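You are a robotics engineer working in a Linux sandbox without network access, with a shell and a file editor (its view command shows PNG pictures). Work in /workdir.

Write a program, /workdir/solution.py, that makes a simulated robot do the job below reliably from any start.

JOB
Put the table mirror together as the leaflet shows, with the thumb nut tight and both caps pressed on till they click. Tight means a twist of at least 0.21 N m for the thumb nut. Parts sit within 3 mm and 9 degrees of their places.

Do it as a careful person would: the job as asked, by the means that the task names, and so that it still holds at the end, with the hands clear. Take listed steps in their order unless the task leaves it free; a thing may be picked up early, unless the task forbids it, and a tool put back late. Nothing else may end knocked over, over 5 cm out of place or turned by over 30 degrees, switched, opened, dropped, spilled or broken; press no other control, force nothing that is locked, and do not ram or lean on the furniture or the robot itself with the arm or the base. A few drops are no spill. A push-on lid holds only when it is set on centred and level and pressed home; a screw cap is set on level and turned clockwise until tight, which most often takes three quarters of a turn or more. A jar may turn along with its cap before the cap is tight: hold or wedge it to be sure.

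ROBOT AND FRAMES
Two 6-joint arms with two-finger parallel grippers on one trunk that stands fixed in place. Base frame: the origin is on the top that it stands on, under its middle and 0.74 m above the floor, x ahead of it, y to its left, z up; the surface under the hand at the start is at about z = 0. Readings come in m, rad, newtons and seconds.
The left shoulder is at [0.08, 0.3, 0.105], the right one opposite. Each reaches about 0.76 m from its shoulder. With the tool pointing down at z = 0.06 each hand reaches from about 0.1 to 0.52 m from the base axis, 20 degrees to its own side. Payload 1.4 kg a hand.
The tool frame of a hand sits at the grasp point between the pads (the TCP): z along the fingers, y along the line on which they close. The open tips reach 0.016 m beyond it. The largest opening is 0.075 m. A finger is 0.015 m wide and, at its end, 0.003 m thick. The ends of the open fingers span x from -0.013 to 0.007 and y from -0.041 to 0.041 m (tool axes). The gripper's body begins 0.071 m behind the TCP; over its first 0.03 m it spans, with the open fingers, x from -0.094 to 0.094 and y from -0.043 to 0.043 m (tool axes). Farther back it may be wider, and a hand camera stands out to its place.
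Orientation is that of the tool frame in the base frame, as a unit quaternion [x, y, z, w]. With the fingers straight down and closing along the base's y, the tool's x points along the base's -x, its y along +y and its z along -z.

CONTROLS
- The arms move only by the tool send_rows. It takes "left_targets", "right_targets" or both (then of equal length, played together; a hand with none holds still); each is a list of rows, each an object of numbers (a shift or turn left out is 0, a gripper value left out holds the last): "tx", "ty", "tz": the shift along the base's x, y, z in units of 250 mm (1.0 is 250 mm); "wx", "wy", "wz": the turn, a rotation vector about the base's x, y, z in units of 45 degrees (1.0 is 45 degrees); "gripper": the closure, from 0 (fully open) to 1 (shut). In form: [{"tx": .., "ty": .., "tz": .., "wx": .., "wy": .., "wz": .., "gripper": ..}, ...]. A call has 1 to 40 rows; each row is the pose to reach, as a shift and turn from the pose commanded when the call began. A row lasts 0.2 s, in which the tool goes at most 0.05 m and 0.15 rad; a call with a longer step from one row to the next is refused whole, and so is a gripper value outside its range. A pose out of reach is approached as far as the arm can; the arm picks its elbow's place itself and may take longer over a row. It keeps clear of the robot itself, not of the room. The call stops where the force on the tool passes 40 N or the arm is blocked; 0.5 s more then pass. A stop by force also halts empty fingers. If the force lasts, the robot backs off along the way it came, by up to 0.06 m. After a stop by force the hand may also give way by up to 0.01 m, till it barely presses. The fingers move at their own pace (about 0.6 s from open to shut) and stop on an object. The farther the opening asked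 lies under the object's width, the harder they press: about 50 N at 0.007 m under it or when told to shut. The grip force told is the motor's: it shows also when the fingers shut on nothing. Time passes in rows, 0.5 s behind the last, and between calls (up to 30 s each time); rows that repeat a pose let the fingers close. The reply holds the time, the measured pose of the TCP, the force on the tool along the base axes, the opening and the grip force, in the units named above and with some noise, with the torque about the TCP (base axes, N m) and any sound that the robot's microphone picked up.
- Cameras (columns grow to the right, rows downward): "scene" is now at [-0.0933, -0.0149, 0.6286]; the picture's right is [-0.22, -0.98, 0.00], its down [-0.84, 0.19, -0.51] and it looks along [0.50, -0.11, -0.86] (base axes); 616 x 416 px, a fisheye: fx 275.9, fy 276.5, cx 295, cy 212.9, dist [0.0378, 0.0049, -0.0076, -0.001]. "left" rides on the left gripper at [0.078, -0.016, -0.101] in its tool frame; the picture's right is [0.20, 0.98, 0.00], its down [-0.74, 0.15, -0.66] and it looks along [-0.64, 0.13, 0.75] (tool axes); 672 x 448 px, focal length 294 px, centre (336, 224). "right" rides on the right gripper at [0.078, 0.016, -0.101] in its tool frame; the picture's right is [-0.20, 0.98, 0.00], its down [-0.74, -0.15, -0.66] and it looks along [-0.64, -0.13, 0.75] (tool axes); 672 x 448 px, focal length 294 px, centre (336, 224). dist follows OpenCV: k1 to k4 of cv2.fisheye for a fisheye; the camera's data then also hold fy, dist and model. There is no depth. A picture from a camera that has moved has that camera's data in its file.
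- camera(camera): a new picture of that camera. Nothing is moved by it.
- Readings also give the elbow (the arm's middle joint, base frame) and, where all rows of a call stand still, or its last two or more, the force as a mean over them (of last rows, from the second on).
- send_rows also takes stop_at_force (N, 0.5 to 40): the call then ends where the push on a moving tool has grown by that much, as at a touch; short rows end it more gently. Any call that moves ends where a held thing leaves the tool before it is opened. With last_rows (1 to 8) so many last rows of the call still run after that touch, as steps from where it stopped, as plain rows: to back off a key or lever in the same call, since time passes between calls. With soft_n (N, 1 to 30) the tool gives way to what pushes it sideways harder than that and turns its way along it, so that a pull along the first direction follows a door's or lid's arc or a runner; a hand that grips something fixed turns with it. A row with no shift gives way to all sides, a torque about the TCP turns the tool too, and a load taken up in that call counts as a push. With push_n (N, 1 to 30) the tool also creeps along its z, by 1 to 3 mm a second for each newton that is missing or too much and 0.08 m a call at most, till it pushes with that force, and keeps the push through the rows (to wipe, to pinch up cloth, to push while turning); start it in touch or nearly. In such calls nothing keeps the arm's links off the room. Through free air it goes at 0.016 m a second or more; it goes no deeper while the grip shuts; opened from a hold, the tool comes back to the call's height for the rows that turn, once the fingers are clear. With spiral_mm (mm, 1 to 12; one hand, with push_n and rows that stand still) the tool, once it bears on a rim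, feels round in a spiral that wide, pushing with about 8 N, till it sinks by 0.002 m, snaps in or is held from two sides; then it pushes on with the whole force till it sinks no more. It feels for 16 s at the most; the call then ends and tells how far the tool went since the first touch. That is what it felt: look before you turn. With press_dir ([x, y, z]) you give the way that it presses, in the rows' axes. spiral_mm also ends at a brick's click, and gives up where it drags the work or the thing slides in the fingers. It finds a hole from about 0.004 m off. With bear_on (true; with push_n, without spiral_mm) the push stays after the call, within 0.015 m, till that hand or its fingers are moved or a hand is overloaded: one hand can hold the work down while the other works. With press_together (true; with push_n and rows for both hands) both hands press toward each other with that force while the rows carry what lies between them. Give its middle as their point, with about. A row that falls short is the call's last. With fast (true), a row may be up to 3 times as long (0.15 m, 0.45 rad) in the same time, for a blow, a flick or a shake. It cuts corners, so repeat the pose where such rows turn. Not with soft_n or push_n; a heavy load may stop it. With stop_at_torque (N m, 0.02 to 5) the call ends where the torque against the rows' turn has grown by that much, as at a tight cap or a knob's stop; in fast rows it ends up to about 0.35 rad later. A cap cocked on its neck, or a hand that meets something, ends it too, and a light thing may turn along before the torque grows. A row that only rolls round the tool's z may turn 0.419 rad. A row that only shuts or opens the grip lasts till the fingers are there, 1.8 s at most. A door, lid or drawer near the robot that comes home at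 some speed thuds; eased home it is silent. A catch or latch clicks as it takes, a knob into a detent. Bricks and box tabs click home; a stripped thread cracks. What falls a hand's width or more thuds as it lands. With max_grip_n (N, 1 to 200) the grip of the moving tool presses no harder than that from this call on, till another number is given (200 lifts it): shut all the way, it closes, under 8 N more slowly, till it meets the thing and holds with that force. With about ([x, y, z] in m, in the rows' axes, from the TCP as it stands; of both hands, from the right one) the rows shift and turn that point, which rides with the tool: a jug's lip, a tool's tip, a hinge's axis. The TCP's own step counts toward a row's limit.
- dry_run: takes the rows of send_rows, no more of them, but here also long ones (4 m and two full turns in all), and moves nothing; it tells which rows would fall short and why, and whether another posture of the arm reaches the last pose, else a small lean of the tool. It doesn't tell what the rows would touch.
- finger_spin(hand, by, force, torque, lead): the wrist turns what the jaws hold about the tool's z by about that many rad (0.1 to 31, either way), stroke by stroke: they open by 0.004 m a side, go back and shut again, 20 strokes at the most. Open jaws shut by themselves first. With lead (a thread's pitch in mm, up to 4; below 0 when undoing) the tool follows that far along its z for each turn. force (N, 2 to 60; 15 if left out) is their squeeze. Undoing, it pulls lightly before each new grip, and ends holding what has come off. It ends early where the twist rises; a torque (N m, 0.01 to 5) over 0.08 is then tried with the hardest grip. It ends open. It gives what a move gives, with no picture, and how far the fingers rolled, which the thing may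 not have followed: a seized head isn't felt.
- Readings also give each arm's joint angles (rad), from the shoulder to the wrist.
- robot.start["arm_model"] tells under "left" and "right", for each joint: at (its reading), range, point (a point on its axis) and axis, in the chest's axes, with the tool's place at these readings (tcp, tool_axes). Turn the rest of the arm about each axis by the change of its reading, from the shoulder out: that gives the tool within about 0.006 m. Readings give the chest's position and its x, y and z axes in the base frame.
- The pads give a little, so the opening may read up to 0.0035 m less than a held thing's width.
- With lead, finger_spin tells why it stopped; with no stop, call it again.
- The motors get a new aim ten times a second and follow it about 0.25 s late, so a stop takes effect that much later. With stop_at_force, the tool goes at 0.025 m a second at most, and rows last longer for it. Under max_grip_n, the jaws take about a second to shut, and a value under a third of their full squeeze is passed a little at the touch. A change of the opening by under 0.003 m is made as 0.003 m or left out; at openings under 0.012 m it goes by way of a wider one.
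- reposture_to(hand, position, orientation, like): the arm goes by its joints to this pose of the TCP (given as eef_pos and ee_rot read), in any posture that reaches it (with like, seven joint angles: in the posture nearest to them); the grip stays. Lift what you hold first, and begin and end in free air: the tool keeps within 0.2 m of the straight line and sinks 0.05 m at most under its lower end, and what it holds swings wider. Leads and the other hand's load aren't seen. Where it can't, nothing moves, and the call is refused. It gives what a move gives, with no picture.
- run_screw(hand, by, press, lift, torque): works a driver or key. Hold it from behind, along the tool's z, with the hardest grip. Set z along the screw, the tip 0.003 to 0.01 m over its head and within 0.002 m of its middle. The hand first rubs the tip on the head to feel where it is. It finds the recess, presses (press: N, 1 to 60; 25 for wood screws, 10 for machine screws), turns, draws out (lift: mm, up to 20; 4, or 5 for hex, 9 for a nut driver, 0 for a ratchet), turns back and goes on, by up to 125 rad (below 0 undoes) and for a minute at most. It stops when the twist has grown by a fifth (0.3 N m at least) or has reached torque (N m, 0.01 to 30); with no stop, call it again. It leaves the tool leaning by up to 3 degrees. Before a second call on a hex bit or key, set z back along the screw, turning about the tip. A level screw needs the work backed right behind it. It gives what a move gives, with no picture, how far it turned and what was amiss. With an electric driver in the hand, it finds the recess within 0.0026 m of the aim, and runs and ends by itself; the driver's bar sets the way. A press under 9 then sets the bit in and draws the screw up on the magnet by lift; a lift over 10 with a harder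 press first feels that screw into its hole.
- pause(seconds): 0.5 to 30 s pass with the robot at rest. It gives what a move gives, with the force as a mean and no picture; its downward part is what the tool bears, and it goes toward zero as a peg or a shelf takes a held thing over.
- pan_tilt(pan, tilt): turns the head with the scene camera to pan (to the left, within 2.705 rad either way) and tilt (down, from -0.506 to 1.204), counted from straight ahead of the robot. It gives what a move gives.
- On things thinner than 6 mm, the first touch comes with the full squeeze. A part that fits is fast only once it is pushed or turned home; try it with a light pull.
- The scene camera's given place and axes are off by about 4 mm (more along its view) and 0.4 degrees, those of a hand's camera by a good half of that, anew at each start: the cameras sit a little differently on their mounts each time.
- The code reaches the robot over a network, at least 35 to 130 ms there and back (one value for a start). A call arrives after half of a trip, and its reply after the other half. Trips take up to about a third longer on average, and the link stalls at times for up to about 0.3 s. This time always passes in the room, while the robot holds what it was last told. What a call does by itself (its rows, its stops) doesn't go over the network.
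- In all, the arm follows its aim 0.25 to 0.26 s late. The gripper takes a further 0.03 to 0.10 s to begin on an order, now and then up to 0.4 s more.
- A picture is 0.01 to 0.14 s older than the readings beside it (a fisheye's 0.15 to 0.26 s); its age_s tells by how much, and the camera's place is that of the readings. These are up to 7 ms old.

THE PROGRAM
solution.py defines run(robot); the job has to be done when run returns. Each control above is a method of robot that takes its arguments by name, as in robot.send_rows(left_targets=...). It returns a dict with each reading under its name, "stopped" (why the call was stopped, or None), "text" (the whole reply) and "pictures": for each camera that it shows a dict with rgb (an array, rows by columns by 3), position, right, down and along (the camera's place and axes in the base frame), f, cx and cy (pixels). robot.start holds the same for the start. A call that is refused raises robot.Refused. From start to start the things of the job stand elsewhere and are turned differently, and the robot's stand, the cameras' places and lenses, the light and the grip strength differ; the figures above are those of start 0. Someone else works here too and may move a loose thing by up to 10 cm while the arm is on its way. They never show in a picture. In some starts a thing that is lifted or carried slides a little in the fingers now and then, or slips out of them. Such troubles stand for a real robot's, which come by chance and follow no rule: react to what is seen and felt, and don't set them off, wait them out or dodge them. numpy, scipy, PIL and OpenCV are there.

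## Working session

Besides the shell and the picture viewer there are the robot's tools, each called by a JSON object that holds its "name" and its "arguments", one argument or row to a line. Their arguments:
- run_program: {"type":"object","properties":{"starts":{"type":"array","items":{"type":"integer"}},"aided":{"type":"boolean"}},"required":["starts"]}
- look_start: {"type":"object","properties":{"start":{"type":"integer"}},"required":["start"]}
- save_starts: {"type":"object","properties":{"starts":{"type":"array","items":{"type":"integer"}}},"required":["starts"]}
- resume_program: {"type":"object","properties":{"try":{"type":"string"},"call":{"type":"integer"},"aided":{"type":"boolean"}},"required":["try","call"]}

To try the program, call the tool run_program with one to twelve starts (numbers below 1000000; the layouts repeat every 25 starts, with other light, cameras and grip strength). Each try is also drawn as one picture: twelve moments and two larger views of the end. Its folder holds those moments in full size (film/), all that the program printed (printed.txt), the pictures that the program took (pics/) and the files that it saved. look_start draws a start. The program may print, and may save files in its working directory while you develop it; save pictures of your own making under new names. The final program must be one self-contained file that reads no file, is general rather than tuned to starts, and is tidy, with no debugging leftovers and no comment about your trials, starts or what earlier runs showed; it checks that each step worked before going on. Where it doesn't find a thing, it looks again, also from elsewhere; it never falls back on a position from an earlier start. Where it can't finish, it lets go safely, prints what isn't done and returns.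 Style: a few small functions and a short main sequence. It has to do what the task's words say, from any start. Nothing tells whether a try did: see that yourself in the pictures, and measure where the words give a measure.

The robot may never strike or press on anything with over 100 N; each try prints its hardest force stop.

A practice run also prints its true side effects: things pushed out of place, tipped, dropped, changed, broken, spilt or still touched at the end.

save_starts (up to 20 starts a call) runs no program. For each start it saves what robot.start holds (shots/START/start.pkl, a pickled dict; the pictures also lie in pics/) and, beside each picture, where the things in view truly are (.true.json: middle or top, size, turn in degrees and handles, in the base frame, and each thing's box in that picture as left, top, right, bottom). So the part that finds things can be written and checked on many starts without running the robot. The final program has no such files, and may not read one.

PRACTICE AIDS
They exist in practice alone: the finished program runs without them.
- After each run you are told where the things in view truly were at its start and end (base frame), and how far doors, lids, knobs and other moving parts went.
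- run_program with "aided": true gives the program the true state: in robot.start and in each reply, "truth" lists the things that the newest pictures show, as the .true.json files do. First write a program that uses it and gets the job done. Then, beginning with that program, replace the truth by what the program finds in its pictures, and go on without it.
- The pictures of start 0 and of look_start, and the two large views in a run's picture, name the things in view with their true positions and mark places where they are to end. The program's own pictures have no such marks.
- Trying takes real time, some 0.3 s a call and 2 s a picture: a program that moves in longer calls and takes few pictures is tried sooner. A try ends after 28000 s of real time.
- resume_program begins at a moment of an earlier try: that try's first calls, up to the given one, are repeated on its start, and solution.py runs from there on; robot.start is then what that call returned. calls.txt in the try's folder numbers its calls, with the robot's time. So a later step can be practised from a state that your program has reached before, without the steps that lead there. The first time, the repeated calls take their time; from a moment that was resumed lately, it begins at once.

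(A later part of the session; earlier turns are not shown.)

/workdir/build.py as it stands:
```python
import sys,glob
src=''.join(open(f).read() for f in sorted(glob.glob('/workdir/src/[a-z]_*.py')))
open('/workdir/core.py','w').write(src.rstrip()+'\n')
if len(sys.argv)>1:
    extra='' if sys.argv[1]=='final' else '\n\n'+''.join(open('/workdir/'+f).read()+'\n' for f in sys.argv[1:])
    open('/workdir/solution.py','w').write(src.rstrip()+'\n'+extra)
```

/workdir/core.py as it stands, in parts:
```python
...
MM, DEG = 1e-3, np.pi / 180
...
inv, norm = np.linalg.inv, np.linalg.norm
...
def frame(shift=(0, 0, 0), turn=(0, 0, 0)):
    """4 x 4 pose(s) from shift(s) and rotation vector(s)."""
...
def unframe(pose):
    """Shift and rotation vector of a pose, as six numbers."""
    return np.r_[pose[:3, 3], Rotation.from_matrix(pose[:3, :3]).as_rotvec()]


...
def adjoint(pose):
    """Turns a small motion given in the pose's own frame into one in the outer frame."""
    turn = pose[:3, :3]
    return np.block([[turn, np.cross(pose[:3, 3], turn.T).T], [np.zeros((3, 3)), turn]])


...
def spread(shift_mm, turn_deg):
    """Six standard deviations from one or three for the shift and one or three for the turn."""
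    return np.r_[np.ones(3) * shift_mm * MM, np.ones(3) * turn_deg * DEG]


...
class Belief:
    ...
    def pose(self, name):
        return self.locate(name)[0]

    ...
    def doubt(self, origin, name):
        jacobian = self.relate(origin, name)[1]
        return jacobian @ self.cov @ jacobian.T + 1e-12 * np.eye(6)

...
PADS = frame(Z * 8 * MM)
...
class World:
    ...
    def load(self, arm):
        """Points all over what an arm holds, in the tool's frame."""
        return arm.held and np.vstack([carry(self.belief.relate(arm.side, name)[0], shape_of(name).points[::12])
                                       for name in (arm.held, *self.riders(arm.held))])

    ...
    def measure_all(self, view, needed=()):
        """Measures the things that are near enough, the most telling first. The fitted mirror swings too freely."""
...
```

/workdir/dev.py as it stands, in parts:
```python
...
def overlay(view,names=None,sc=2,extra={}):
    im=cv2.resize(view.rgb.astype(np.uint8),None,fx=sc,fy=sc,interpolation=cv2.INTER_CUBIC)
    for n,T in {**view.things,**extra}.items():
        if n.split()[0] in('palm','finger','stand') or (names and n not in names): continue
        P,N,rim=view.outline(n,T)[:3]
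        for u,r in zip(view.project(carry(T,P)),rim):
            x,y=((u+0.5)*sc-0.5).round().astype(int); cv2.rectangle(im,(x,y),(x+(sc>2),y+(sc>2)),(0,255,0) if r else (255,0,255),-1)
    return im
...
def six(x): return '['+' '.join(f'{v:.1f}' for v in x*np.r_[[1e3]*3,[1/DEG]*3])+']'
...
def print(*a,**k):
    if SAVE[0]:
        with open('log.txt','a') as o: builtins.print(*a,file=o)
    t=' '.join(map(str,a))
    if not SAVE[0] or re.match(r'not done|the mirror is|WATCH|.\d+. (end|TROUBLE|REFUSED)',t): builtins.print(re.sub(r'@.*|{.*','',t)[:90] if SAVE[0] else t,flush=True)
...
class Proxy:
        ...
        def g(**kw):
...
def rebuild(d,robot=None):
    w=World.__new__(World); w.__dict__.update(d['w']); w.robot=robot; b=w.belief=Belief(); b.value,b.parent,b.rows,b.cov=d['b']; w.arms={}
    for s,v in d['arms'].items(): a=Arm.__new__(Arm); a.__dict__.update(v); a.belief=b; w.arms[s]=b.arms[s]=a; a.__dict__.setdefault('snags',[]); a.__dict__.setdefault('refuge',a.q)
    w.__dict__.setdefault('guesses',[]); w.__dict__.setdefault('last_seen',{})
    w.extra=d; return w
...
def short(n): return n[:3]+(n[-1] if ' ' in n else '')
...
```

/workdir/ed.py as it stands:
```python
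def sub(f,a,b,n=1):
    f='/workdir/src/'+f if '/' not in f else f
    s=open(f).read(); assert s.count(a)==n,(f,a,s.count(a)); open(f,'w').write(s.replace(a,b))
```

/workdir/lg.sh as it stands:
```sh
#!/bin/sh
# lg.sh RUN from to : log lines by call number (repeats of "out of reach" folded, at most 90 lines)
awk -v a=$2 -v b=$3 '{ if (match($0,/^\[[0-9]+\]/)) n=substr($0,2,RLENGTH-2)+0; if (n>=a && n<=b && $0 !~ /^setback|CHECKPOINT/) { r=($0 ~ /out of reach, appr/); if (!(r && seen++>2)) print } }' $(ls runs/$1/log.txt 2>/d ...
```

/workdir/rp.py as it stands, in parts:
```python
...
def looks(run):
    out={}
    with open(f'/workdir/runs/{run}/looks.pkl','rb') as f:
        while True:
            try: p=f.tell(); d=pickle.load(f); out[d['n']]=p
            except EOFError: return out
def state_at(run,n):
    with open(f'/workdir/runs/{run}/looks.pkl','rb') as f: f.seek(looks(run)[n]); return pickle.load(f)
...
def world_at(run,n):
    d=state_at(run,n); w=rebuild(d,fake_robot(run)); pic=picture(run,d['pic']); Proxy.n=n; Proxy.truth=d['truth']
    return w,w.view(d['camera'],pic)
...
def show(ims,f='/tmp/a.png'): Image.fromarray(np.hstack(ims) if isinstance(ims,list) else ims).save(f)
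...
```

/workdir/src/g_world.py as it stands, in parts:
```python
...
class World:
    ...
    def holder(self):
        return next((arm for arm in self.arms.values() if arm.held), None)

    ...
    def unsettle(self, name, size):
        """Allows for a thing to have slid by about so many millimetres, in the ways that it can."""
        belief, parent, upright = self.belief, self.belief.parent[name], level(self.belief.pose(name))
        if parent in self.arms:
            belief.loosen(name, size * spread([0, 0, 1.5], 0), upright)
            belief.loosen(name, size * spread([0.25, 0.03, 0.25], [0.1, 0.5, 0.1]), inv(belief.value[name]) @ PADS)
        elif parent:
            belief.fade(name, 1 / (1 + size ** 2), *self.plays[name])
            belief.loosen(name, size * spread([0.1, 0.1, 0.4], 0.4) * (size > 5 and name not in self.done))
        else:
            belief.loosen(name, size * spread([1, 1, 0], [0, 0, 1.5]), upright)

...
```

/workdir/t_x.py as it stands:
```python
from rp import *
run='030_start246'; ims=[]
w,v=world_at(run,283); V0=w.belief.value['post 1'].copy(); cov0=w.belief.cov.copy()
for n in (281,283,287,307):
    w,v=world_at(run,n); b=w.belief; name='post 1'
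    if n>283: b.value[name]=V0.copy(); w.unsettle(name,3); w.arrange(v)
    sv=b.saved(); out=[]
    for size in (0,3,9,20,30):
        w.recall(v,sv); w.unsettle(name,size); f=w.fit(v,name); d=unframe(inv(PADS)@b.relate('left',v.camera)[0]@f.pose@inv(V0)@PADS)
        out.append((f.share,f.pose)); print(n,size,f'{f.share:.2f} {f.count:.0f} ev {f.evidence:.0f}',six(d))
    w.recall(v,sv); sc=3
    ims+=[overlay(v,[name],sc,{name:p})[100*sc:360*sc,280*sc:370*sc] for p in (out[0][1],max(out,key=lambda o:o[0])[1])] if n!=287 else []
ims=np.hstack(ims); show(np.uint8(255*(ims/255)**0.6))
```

```bash
cd /workdir; export OMP_NUM_THREADS=1; ./lg.sh 030_start246 270 330 220 60; cat runs/031_start246*/printed.txt | cut -c1-260 | head -40; python build.py; timeout 200 python t_x.py
```

```text
[271] look l cro 97/99 foo 99/254 hol 98/113 pos1 87/217 col 99/49 nut 93/190 cap1 97/93 | 
done: nut
[272] look s foo 91/81 rac 87/110 cro 68/70 mir 70/65 col 98/15 cap1 95/40 !nut 53/34 p0.3 cap2 99/17 | 
[272] choice left 8 1.7
[274] look l hol 97/87 pos1 91/143 pos2 81/87 | 
[276] look l hol 93/88 pos1 93/148 pos2 92/114 | 
[278] look l hol 92/88 pos1 94/148 pos2 90/113 | 
[278] steered left [-0.8 -0.1 -1.0 0.2 -0.0 0.1] 3 calls
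[278] at post 1 pitch 15 roll 0 up -1.0
[281] look l pos1 96/80 hol 92/85 pos2 92/106 | 
[281] in hand post 1 [0.4 0.0 0.9 0.0 -0.5 0.1] w15.0
[283] look l pos1 77/158 foo 99/53 cro 93/71 col 99/50 nut 96/206 cap1 92/65 | 
[287] look l pos1 62>1mm>72/159 foo 93/70 cro 97/99 pos2 73/90 col 97/73 nut 88/228 cap1 97/40 | 
[289] look l pos1 77>1mm>88/223 foo 90/75 cro 99/101 col 97/85 nut 89/226 cap1 97/40 | 
[290] steered post 1 [0.6 -0.8 -0.6 -0.4 -0.1 -0.4] 8 calls
[294] lowered post 1 [-0.1 -1.2 17.1 1.0 -1.5 1.3]
[295] send_rows  the left tool went since the first touch: [-0.0003, -0.0006, -0.0027]
[296] look l pos1 91/156 foo 98/101 cro 96/114 pos2 90/163 col 85/75 nut 87/224 | 
[298] look l pos1 86/166 foo 94/99 cro 95/117 col 88/77 nut 86/219 | 
[301] look l pos1 91/222 foo 99/80 cro 97/108 col 94/66 nut 91/219 | 
[304] look l pos1 92/222 foo 99/79 cro 96/114 col 90/65 nut 91/219 | 
[307] look l pos1 91/222 foo 99/74 cro 97/110 col 90/61 nut 92/222 | 
[307] steered post 1 [-0.3 0.7 0.6 0.4 0.0 -0.0] 10 calls
[311] lowered post 1 [0.2 -1.7 18.1 0.4 -1.3 0.5]
[312] send_rows  the left tool went since the first touch: [-0.0002, -0.0011, -0.0039]
[313] look l pos1 89/152 foo 96/108 cro 98/110 pos2 89/175 col 84/78 nut 87/225 | 
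[315] look l pos1 91/133 foo 75>1mm>96/99 cro 50>1mm>94/110 col 85/82 nut 90/222 | 
[320] look l pos1 94/222 foo 99/78 cro 56>1mm>98/118 col 86/68 nut 90/215 | 
[324] look l pos1 90/223 foo 99/85 cro 95/110 pos2 79/175 col 92/74 nut 92/219 | 
[327] look l pos1 94/220 foo 99/73 cro 97/111 pos2 81/177 col 88/62 nut 92/221 | 
[327] steered post 1 [0.0 0.4 0.2 0.1 -0.1 0.2] 13 calls
[307] restored [[1.0, 1.0, -2.0, 1.0, 0.0, 1.0], [1.0, 0.0, -1.0, 1.0, 0.0, 1.0]]
[308] look l pos1 91/222 foo 99/72 cro 97/110 col 90/61 nut 91/222 | foo(3,-2,-1 y-0 t0/0) cro(3,-2,-0 y-1 t0/0) pos1(10,-5,2 y1 t0/11)
[309] rest [-0.1 0.7 25.8 0.3 0.0 -0.0] F [-1.3  1.6 -2.8] M [ 0.03 -0.03  0.04] dq [-0.0 1000.0 -1000.0 0.0 -0.0 -0.0] hd [-1000.0 1000.0 -1000.0 -57.3 -57.3 -57.3]
[310] 23 [0.6 -1.1 22.1 -0.2 -0.1 -0.1] F [-0.4 -1.5  1.8] M [ 0.06 -0.02 -0.06] dq [-1000.0 2000.0 11000.0 -458.4 -515.7 57.3] hd [-1000.0 1000.0 1000.0 -57.3 -57.3 57.3]
[311] 21 [0.2 -1.6 20.4 -0.3 -0.1 -0.1] F [ 0.3 -1.4  1.1] M [ 0.07 -0.01  0.01] dq [-3000.0 -1000.0 19000.0 -744.8 -630.3 114.6] hd [-1000.0 -1000.0 1000.0 -57.3 -57.3 57.3]
[312] 19 [0.0 -1.8 19.4 -0.4 -0.1 0.0] F [-0.3 -1.6  2.7] M [0.04 0.   0.04] dq [-2000.0 0.0 22000.0 -859.4 -630.3 171.9] hd [-1000.0 -1000.0 1000.0 -57.3 -57.3 57.3]
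[313] 17 [0.3 -2.0 19.1 -0.4 -0.2 -0.0] F [-1.1 -1.   3.9] M [ 0.07 -0.04  0.05] dq [-3000.0 -3000.0 25000.0 -974.0 -744.8 171.9] hd [-1000.0 -1000.0 1000.0 -57.3 -57.3 57.3]
[314] 15 [0.3 -2.0 19.0 -0.2 -0.5 0.1] F [-1.1 -2.   6. ] M [ 0.08 -0.04  0.04] dq [-4000.0 -9000.0 31000.0 -1260.5 -744.8 229.2] hd [-1000.0 -1000.0 1000.0 -57.3 -57.3 57.3]
[315] 12 [0.1 -1.9 18.8 0.0 -0.8 0.1] F [-2.2 -0.1  7.5] M [0.05 0.04 0.12] dq [-4000.0 -16000.0 38000.0 -1604.3 -744.8 229.2] hd [-1000.0 -1000.0 1000.0 -57.3 -57.3 57.3]
[316] 9 [0.1 -1.9 18.5 0.3 -1.1 0.1] F [-1.9  0.6  9.4] M [ 0.1  -0.04  0.07] dq [-4000.0 -25000.0 47000.0 -2062.6 -744.8 229.2] hd [-1000.0 -1000.0 1000.0 -57.3 -57.3 57.3]
[317] 6 [0.6 -1.6 16.6 0.4 -1.3 0.3] F [-0.3  0.5  8.9] M [0.11 0.02 0.2 ] dq [-4000.0 -27000.0 56000.0 -2578.3 -630.3 573.0] hd [-1000.0 -1000.0 1000.0 -57.3 -57.3 57.3]
[318] look l pos1 90/161 foo 99/102 cro 97/110 pos2 85/176 col 85/81 nut 89/221 | foo(3,-2,-1 y-0 t0/0) cro(2,-2,-0 y-1 t0/0) pos1(9,-4,3 y2 t2/11)
[318] seen [0.1 -1.1 17.0 0.5 -1.4 0.5]
[319] ease [0.2 -1.3 17.1 0.5 -1.7 1.1] F [ 0.5 -0.2 -1.9] M [-0.02  0.    0.1 ] dq [-6000.0 -29000.0 57000.0 -2521.0 -630.3 1145.9] hd [-1000.0 -1000.0 -1000.0 57.3 -57.3 57.3]
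[320] look l pos1 90/164 foo 98/93 cro 95/114 pos2 81/174 col 85/77 nut 89/221 | foo(3,-2,-1 y-0 t0/0) cro(2,-2,0 y0 t0/0) pos1(9,-4,3 y2 t2/11)
[320] seen [0.0 -1.2 16.9 0.5 -1.7 1.3]
[323] look l foo 92/161 pos1 78/155 cro 95/99 col 94/90 nut 90/166 | pos1(8,-4,-15 y-0 t2/9)
[323] released post 1 crossbar [0.1 0.1 -0.5 1.5 -0.6 -0.4]
[323] end [0.1 -0.1 -0.5 1.5 -0.6 -0.4]
281 0 0.96 163 ev 115 [0.2 -0.1 -0.1 -0.1 -0.0 0.1]
281 3 0.91 162 ev 109 [0.3 -0.1 -0.4 -0.2 -0.4 0.0]
281 9 0.91 158 ev 105 [0.8 -0.2 -0.8 -0.4 -0.8 -0.4]
281 20 0.73 138 ev 83 [-1.3 -0.2 -1.4 -0.6 3.4 -1.5]
281 30 0.71 169 ev 53 [-5.9 -0.9 0.3 -1.3 11.4 -0.4]
283 0 0.88 161 ev 107 [0.5 -0.1 -0.0 -0.1 0.6 0.0]
283 3 0.87 156 ev 101 [0.7 -0.1 -0.2 -0.1 0.4 -0.1]
283 9 0.84 164 ev 112 [1.8 -0.2 -1.2 -0.6 -0.5 -0.9]
283 20 0.92 229 ev 139 [2.1 -0.2 -1.6 -0.9 -0.9 -1.5]
283 30 0.83 200 ev 98 [-7.4 0.6 8.1 -0.7 10.1 -1.6]
287 0 0.79 164 ev 90 [0.2 -0.1 -0.3 -0.1 -0.3 0.0]
287 3 0.79 157 ev 90 [0.3 -0.1 -0.4 -0.2 -0.4 -0.0]
287 9 0.79 161 ev 86 [1.5 -0.2 -0.9 -0.5 -0.1 -0.8]
287 20 0.82 223 ev 112 [1.0 -0.2 -3.2 -0.9 0.5 -1.7]
287 30 0.80 216 ev 95 [-1.3 0.0 -1.4 -0.9 3.5 -1.8]
307 0 0.83 154 ev 82 [0.2 -0.1 -0.2 -0.1 0.0 -0.0]
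307 3 0.83 162 ev 88 [0.2 -0.1 -0.3 -0.2 -0.1 -0.1]
307 9 0.79 182 ev 97 [-1.3 -0.0 -1.5 -0.6 3.9 -1.3]
307 20 0.81 202 ev 102 [-0.6 0.1 -1.5 -1.1 -3.7 -1.5]
307 30 0.88 227 ev 132 [1.6 -0.2 -1.7 -0.9 -1.5 -1.8]
```

View /tmp/a.png

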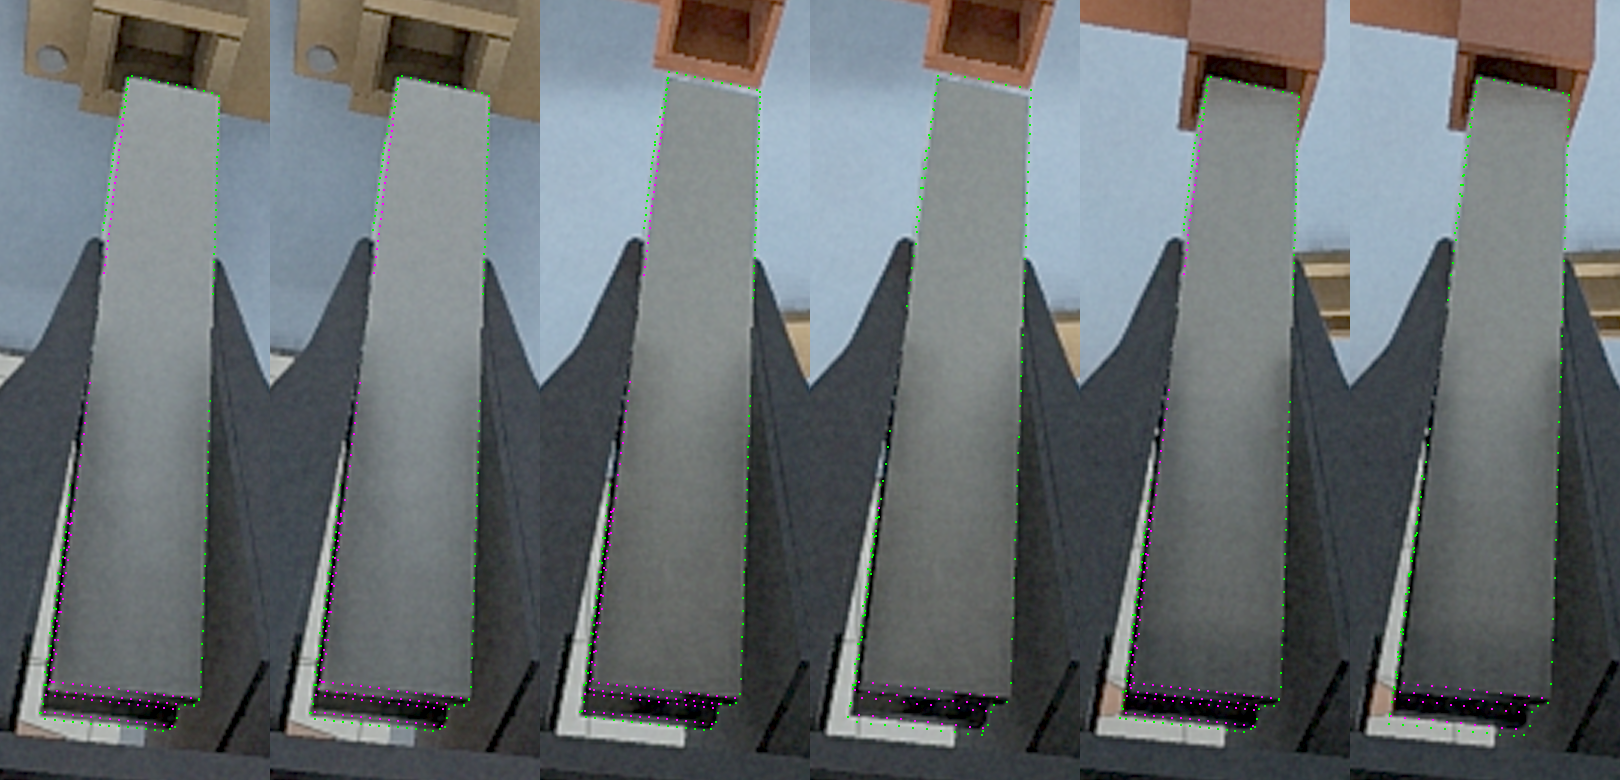

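```bash
cd /workdir; ls runs/030_start246/ runs/031_start246*/ runs/031_start246*/pics | head -80; tail -25 runs/030_start246/printed.txt | cut -c1-300
```

```text
runs/030_start246/:
calls.txt
ck_017.pkl
ck_045.pkl
ck_067.pkl
ck_102.pkl
ck_127.pkl
ck_271.pkl
ck_334.pkl
ck_380.pkl
ck_429.pkl
ck_471.pkl
ck_517.pkl
film
film.png
log.txt
looks.pkl
pics
printed.txt
solution.py

runs/031_start246/:
calls.txt
film
film.png
pics
printed.txt
solution.py

runs/031_start246/pics:
352_left.json
352_left.png
353_left.json
353_left.png
363_left.json
363_left.png
365_left.json
365_left.png
368_left.json
368_left.png
[334] TROUBLE the post 1 does not go into its place 
[380] TROUBLE the post 1 does not go into its place 
[429] TROUBLE the post 1 does not go into its place 
[471] TROUBLE the post 1 does not go into its place 
[517] TROUBLE the post 1 does not go into its place 
[561] TROUBLE the post 1 does not go into its place 
not done: post 1, post 2, mirror, cap 1, cap 2
[577] end 1927s cpu 94 
```

```bash
cd /workdir; ls runs/031_start246/film; python -c "
import json
from PIL import Image
print(Image.open('runs/031_start246/film.png').size)
"; cat runs/031_start246/pics/353_left.json | head -c 1500; ls runs/031_start246/pics/*true* 2>/dev/null; tail -5 runs/031_start246/calls.txt | cut -c1-200
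```

```text
00_0s.png
01_22s.png
02_60s.png
03_97s.png
04_131s.png
05_164s.png
06_221s.png
07_277s.png
08_356s.png
09_447s.png
10_558s.png
11_671s.png
(1280, 1000)
{"position": [0.055, 0.1298, 0.2053], "right": [0.2175, 0.9753, -0.0395], "down": [0.383, -0.048, 0.9225], "along": [0.8978, -0.2158, -0.3841], "f": 293.7, "cx": 336.0, "cy": 224.0, "age_s": 0.037}319 667.8 s send_rows
320 667.9 s camera
321 669.6 s send_rows
322 671.3 s send_rows
323 671.4 s camera
```

View /workdir/runs/031_start246/film.png

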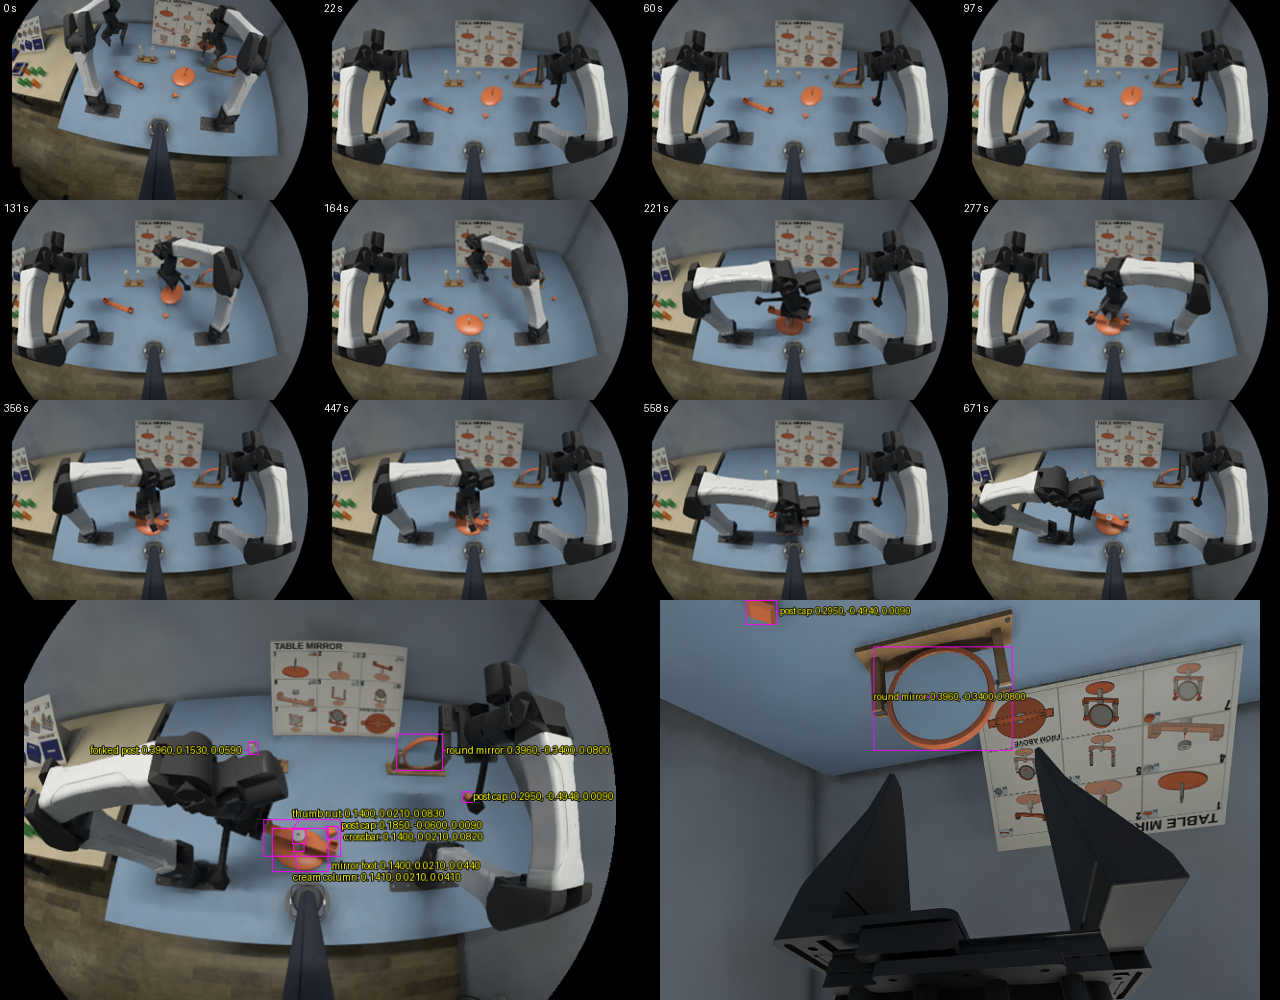

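```bash
cd /workdir; export OMP_NUM_THREADS=1; cat > t_x.py <<'E'
from rp import *
run='030_start246'; ims=[]; name='post 1'
w,v=world_at(run,307); w.measure_all(v,['post 1']); b=w.belief; P=b.pose(name); print(six(unframe(b.value[name])), b.pose('left').round(2), v.pose.round(3))
c=P@frame(Z*0.051); d=v.pose[:3,3]-c[:3,3]; d[2]=0; d/=norm(d); ax=np.cross(Z,d)
T=frame(c[:3,3]-np.array([7,-3,2.5])*MM)@frame(turn=ax*11*DEG)@frame(-c[:3,3])@P
sc=3; g=lambda im:np.uint8(255*(im[90*sc:400*sc,250*sc:400*sc]/255)**0.5)
ims=[g(overlay(v,['x'],sc)),g(overlay(v,[name],sc,{name:inv(v.pose)@T}))]
w2,v2=world_at(run,278); ims.append(g(overlay(v2,[name],sc)))
w2,v2=world_at(run,281); ims.append(g(overlay(v2,['x'],sc)))
show(ims)
E
timeout 100 python t_x.py
```

```text
[13.2 0.3 46.7 110.2 -114.2 -26.5] [[-0.83  0.37  0.41  0.16]
 [ 0.34  0.93 -0.15  0.1 ]
 [-0.44  0.02 -0.9   0.15]
 [ 0.    0.    0.    1.  ]] [[ 0.19  0.41  0.89  0.05]
 [ 0.98 -0.01 -0.2   0.12]
 [-0.07  0.91 -0.4   0.2 ]
 [ 0.    0.    0.    1.  ]]
```

View /tmp/a.png

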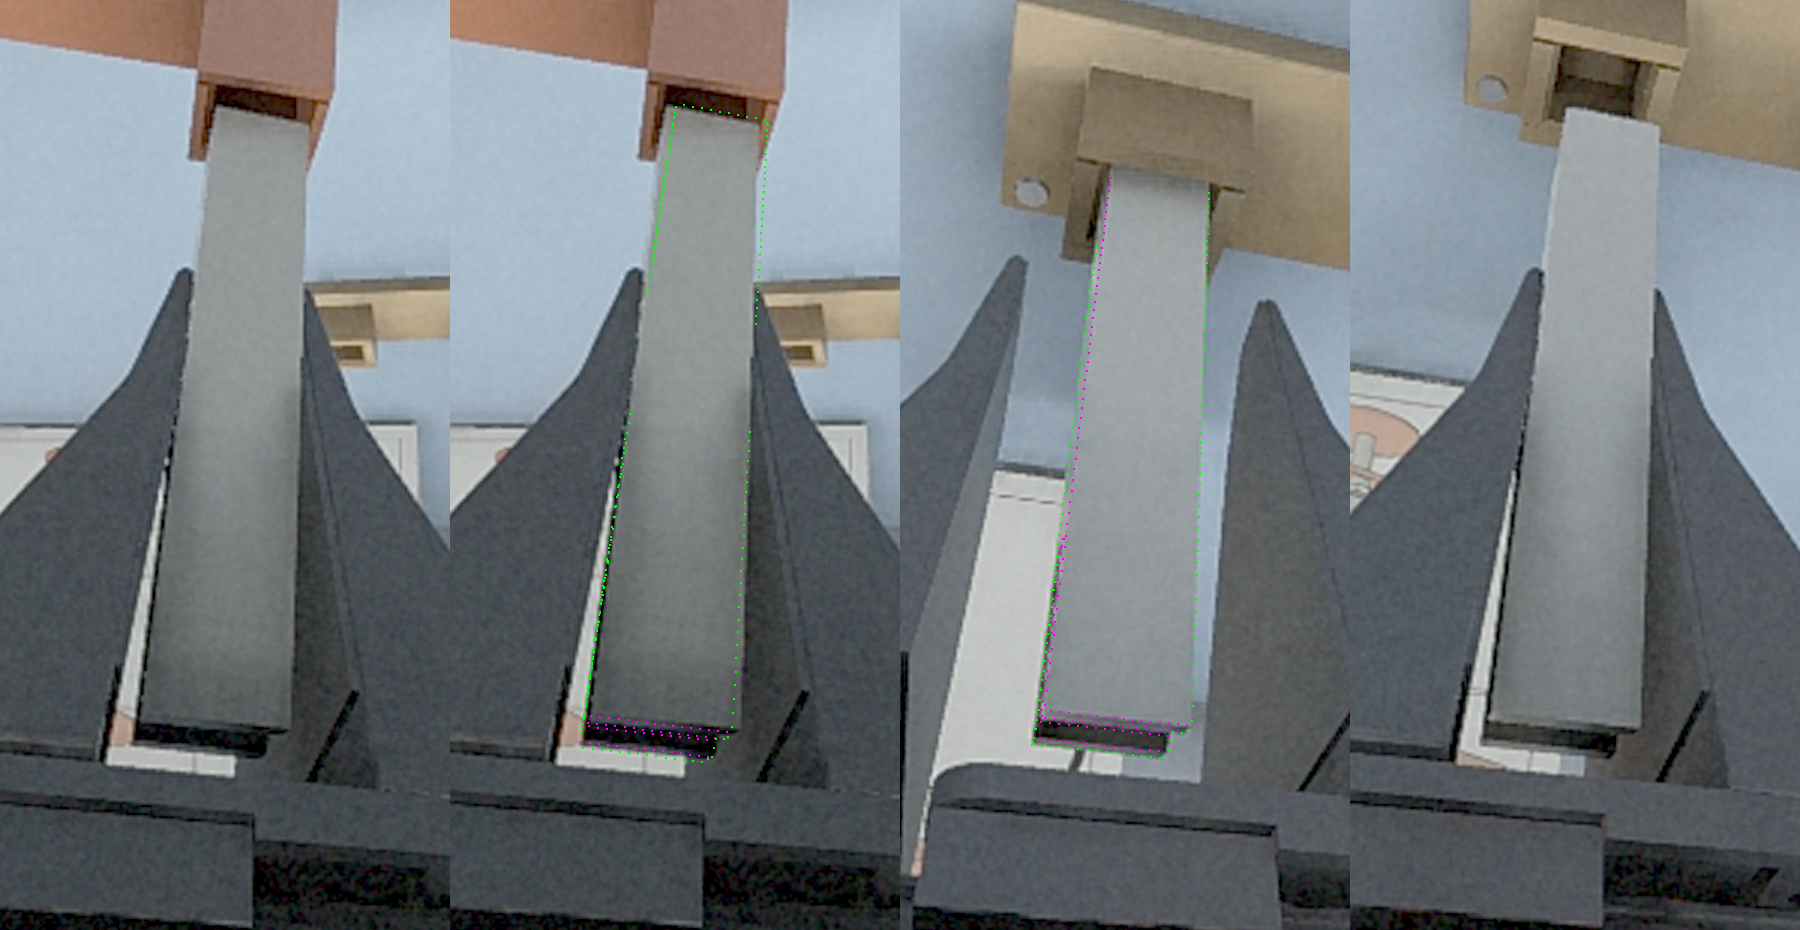

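```bash
cd /workdir; export OMP_NUM_THREADS=1; cat > t_y.py <<'E'
from rp import *
run='030_start246'; name='post 1'
V0=None
for n in sorted(looks(run)):
    if 279<n<345:
        d=state_at(run,n); w=rebuild(d); b=w.belief
        if b.parent[name]!='left': continue
        if V0 is None: V0=b.value[name]
        D=b.doubt('left',name); A=adjoint(inv(PADS)@b.value[name]); 
        print(n,d['camera'],six(unframe(inv(PADS)@b.value[name]@inv(V0)@PADS)),six(np.sqrt(np.diag(A@D@A.T))),f'pitch {np.degrees(np.arccos(-b.pose("left")[2,2])):.1f}')
E
timeout 100 python t_y.py
```

```text
281 left [-0.0 0.0 0.0 -0.0 0.0 -0.0] [1.1 0.2 3.1 0.5 1.4 0.5] pitch 14.1
283 left [-0.7 0.0 0.0 0.0 -0.5 0.1] [1.5 0.2 4.7 0.4 1.6 0.6] pitch 14.6
287 left [-0.6 0.0 -2.1 0.1 2.6 -0.2] [0.7 0.2 1.5 0.3 0.8 0.5] pitch 17.5
289 left [-1.1 0.0 -2.0 0.1 1.9 -0.5] [0.7 0.2 1.5 0.3 0.8 0.5] pitch 17.0
296 left [-6.0 0.8 0.1 0.0 10.3 -2.3] [2.3 0.3 4.1 0.6 1.6 0.8] pitch 28.1
298 left [-5.9 0.8 0.1 0.1 11.1 -2.6] [1.0 0.2 1.4 0.4 0.7 0.6] pitch 27.6
301 left [-5.8 0.9 0.1 0.3 11.1 -2.8] [1.0 0.2 1.4 0.4 0.7 0.5] pitch 25.8
304 left [-6.2 0.9 0.3 0.3 10.9 -2.7] [0.8 0.2 1.4 0.3 0.7 0.5] pitch 25.7
307 left [-6.2 0.9 0.3 0.4 10.7 -2.7] [0.8 0.2 1.4 0.3 0.7 0.4] pitch 25.8
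313 left [-6.2 0.9 0.3 0.4 10.6 -2.6] [2.2 0.2 4.1 0.4 1.6 0.5] pitch 27.2
315 left [-6.0 0.9 0.2 0.4 10.7 -2.7] [1.0 0.2 1.4 0.3 0.7 0.5] pitch 26.8
320 left [-5.9 0.9 0.1 0.4 10.7 -2.7] [0.9 0.2 1.4 0.3 0.7 0.4] pitch 26.1
324 left [-6.0 0.9 0.1 0.4 10.6 -2.7] [0.8 0.2 1.4 0.3 0.7 0.4] pitch 25.2
327 left [-6.0 0.9 0.2 0.4 10.5 -2.7] [0.8 0.2 1.4 0.3 0.7 0.4] pitch 25.4
333 left [-6.0 0.9 0.2 0.5 10.5 -2.6] [2.3 0.2 4.1 0.4 1.6 0.5] pitch 28.1
335 scene [-5.9 0.9 0.2 0.5 11.2 -2.7] [0.6 0.2 0.4 0.3 0.5 0.4] pitch 27.4
337 left [-5.9 0.9 0.3 0.5 11.2 -2.7] [2.4 0.2 4.3 0.4 1.7 0.5] pitch 24.7
340 left [-6.3 0.9 0.4 0.4 10.9 -2.5] [0.8 0.2 1.4 0.3 0.7 0.4] pitch 25.7
```

```bash
cd /workdir; export OMP_NUM_THREADS=1; ls runs | tr '\n' ' ' | tail -c 900; cat > t_y.py <<'E'
from rp import *
import os
for run in sorted(os.listdir('runs')):
    if int(run[:3])<27 or not os.path.exists(f'runs/{run}/looks.pkl'): continue
    prev=None; first=None
    with open(f'runs/{run}/looks.pkl','rb') as f:
      while True:
        try: d=pickle.load(f)
        except Exception: break
        val,par=d['b'][:2]
        held=[(s,a['held']) for s,a in d['arms'].items() if a['held']]
        if not held: prev=None; continue
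        s,name=held[0]; V=val[name]
        if prev and prev[0]==name:
            e=unframe(inv(PADS)@V@inv(prev[1])@PADS)
            if norm(e[:3])>2.5*MM or abs(e[4])>3*DEG: print(run,prev[2],name,six(e))
        prev=name,V,d['n']
E
timeout 500 python t_y.py
```

```text
 007_start5 008_start30 008_start55 009_start30 009_start55 009_start80 010_start0 011_start0 012_start0 013_start0 014_start0 015_start0 016_start0 017_start0 018_start0 019_start0 020_start0 021_start0 022_start1 022_start10 022_start11 022_start12 022_start13 022_start2 022_start3 022_start4 022_start6 022_start7 022_start8 022_start9 023_start12 023_start9 024_start0 024_start5 025_start11 025_start2 026_start101 026_start103 026_start112 026_start114 027_start104 027_start106 027_start107 027_start108 027_start109 027_start126 027_start128 027_start137 028_start0 029_start200 029_start202 029_start205 029_start210 029_start211 029_start213 029_start215 029_start216 029_start217 029_start218 029_start219 029_start220 030_start225 030_start226 030_start228 030_start235 030_start238 030_start241 030_start242 030_start243 030_start246 030_start247 030_start248 030_start249 031_start246 027_start104 90 crossbar [-1.5 0.1 3.5 -0.1 0.3 0.0]
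027_start108 357 post 2 [-0.4 0.1 -4.3 0.0 2.4 0.0]
027_start108 359 post 2 [1.7 -0.2 6.8 2.1 -10.3 -0.1]
027_start108 362 post 2 [-0.6 0.0 -2.7 0.3 -0.1 0.6]
027_start108 370 post 2 [-2.4 0.1 -6.3 -0.2 0.3 0.1]
027_start108 376 post 2 [-3.5 0.2 -10.1 0.3 -1.1 0.2]
027_start109 247 post 1 [1.5 0.0 4.5 -0.2 -0.8 0.1]
027_start128 88 crossbar [0.8 0.0 4.8 -0.1 -0.2 -0.1]
029_start202 106 crossbar [2.8 0.1 -2.3 -0.1 -0.3 -0.4]
029_start202 350 cap 1 [0.7 -0.0 0.9 0.1 5.4 0.0]
029_start210 222 crossbar [-0.2 0.5 3.2 -0.0 0.8 -0.0]
029_start217 108 crossbar [-0.1 0.1 4.4 -0.1 -0.5 0.2]
029_start217 290 post 2 [0.6 0.0 3.7 0.0 -0.4 0.1]
029_start217 316 mirror [18.2 -0.3 19.1 0.0 3.2 0.5]
030_start225 50 foot [9.3 1.8 31.0 -1.2 -1.1 -13.2]
030_start225 297 post 2 [1.0 -0.1 3.2 0.6 -0.5 -0.0]
030_start225 322 mirror [1.9 0.0 1.9 -0.0 0.5 0.0]
030_start226 338 post 2 [-4.7 0.5 -13.0 -1.9 -6.2 -1.8]
030_start226 340 post 2 [4.6 0.1 12.4 -0.2 -0.7 0.1]
030_start226 347 post 2 [-2.0 -0.4 -3.7 2.6 7.4 2.2]
030_start228 392 cap 2 [0.7 0.0 1.1 0.1 5.7 0.0]
030_start235 58 foot [-2.3 0.3 26.5 0.3 -1.7 0.2]
030_start235 356 mirror [1.5 0.0 3.7 -0.1 -0.5 0.2]
030_start235 425 cap 2 [-0.1 0.6 2.7 -1.9 8.1 -1.4]
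030_start242 148 nut [-3.8 -0.1 1.0 -0.1 -0.4 0.0]
030_start246 283 post 1 [0.1 -0.0 -2.2 0.1 3.2 -0.4]
030_start246 289 post 1 [-4.6 0.7 1.9 -0.1 8.4 -1.9]
```

```bash
cd /workdir; export OMP_NUM_THREADS=1; python - <<'E'
from ed import sub
sub('g_world.py',"size * spread([0.25, 0.03, 0.25], [0.1, 0.5, 0.1])","size * spread([0.07, 0.03, 0.07], [0.1, 0.5, 0.1])")
E
python build.py; cat > t_y.py <<'E'
from rp import *
for run,n in [('030_start246',283),('030_start246',287),('030_start246',289),('030_start226',338),('030_start226',347),('030_start225',50),('030_start235',58),('029_start217',316),('029_start217',290),('029_start217',108),('029_start202',106),('029_start202',350),('030_start235',425),('030_start242',148),('030_start228',392),('030_start235',356)]:
    w,v=world_at(run,n); arm=w.holder(); name=arm.held; V=w.belief.value[name]; w.measure_all(v,[name])
    print(run,n,name,six(unframe(inv(PADS)@w.belief.value[name]@inv(V)@PADS)),[x for x in v.notes if short(name) in x])
E
timeout 500 python t_y.py | grep -v "^\["; ./lg.sh 030_start226 330 352 200 30
```

```text
030_start246 283 post 1 [0.5 -0.1 -0.0 -0.1 0.6 0.0] ['pos1 87/161']
030_start246 287 post 1 [0.8 -0.1 1.9 -0.2 -2.3 0.1] ['pos1 69>2mm>81/159']
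030_start246 289 post 1 [0.1 -0.1 -0.1 -0.1 -0.4 0.3] ['pos1 82/155']
030_start226 338 post 2 [-1.5 0.4 -4.9 0.2 0.8 -0.5] ['pos2 73>1mm>82/163']
030_start226 347 post 2 [-0.1 -0.2 -2.5 -0.2 -0.6 0.2] ['pos2 78/162']
030_start225 50 foot [-0.0 -0.0 0.0 0.0 -0.0 0.0] ['!foo 15/199 p0.6']
030_start235 58 foot [-2.3 0.3 26.3 0.3 -1.7 0.2] ['foo 81/166']
029_start217 316 mirror [16.9 -0.5 19.5 0.1 2.3 0.4] ['mir 43>30mm>64/129']
029_start217 290 post 2 [0.7 0.0 3.7 0.1 -0.4 0.1] ['pos2 92/173']
029_start217 108 crossbar [1.5 0.2 3.9 -0.1 -1.6 -0.1] ['cro 75>0mm>89/46']
029_start202 106 crossbar [0.2 0.1 -2.0 -0.1 0.3 -0.5] ['cro 86/84']
029_start202 350 cap 1 [0.7 -0.0 0.9 0.1 5.4 0.0] ['cap1 95/80']
030_start235 425 cap 2 [0.8 0.1 1.2 -0.2 8.1 -0.0] ['cap2 72>3mm>82/98']
030_start242 148 nut [-2.1 0.1 -1.3 -0.1 -0.0 0.1] ['nut 70/158']
030_start228 392 cap 2 [0.8 0.0 1.1 0.1 5.7 -0.0] ['cap2 94/80']
030_start235 356 mirror [1.5 0.0 3.6 -0.1 -0.5 0.2] ['mir 95/64']
[331] look l hol 87/93 pos2 56>1mm>89/147 foo 95/173 cro 98/126 pos1 98/97 col 74/100 !nut 65/46 p0.2 | 
[333] look l hol 78/99 pos2 68>4mm>80/162 foo 98/159 cro 97/136 pos1 97/111 col 76/88 !nut 36/53 p0.3 | 
[335] steered left [-1.1 0.0 0.4 0.2 0.1 -0.2] 5 calls
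[335] at post 2 pitch 25 roll 0 up -0.9
[338] look l pos2 67>12mm>77/151 hol 79/115 foo 93/245 cro 96/105 pos1 89/96 col 71/90 !nut 60/109 p0.4 | 
[338] in hand post 2 [-2.7 0.2 -13.0 -1.9 -6.5 -1.8] w15.4
[340] look l pos2 82/126 foo 99/31 cro 95/85 pos1 88/44 !col 68/37 p0.5 nut 83/216 cap1 92/81 | 
[347] look l pos2 68>5mm>95/202 foo 87/87 cro 92/99 pos1 87/33 col 83/88 nut 86/218 cap1 96/83 | 
[350] look l pos2 87/196 foo 84/38 cro 91/73 nut 86/241 cap1 94/62 | 
[352] steered post 2 [-0.6 -0.3 -1.0 -0.0 -0.0 -0.2] 13 calls
```

```bash
cd /workdir; export OMP_NUM_THREADS=1; python - <<'E'
from ed import sub
sub('g_world.py',"size * spread([0, 0, 1.5], 0), upright)","size * spread([0, 0, 1.5], [0, 0, 0.7 * (name == \"foot\")]), upright)")
E
python build.py; timeout 300 python t_y.py | grep foot; cat > t_x.py <<'E'
from rp import *
ims=[];sc=3; g=lambda im:np.uint8(255*(im[90*sc:400*sc,280*sc:385*sc]/255)**0.55)
for run,n,name in [('030_start226',335,'post 2'),('030_start226',338,'post 2'),('030_start226',347,'post 2'),('030_start246',287,'post 1')]:
    n=max(k for k in looks(run) if k<=n)
    w,v=world_at(run,n); w.measure_all(v,[name]); print(n,v.notes)
    ims+=[g(overlay(v,['x'],sc)),g(overlay(v,[name],sc))][n<336 and '226' in run:]
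show(ims)
E
timeout 100 python t_x.py
```

```text
030_start225 50 foot [6.7 1.1 29.8 -2.2 2.2 -15.2] ['foo 15>8mm>76/204']
030_start235 58 foot [-2.3 0.3 26.3 0.3 -1.7 0.2] ['foo 81/166']
333 ['hol 78/99', 'pos2 68>4mm>80/162', 'foo 98/159', 'cro 97/136', 'pos1 97/111', 'col 76/88', '!nut 36/53 p0.3']
338 ['pos2 73>1mm>82/163', 'hol 81/109', 'foo 93/245', 'cro 96/105', 'pos1 89/96', 'col 71/90', '!nut 60/109 p0.4']
347 ['pos2 78/162', 'foo 87/87', 'cro 91/100', 'pos1 87/33', 'col 83/88', 'nut 86/218', 'cap1 96/83']
287 ['pos1 69>2mm>81/159', 'foo 93/70', 'cro 97/99', 'pos2 73/90', 'col 97/73', 'nut 88/228', 'cap1 97/40']
```

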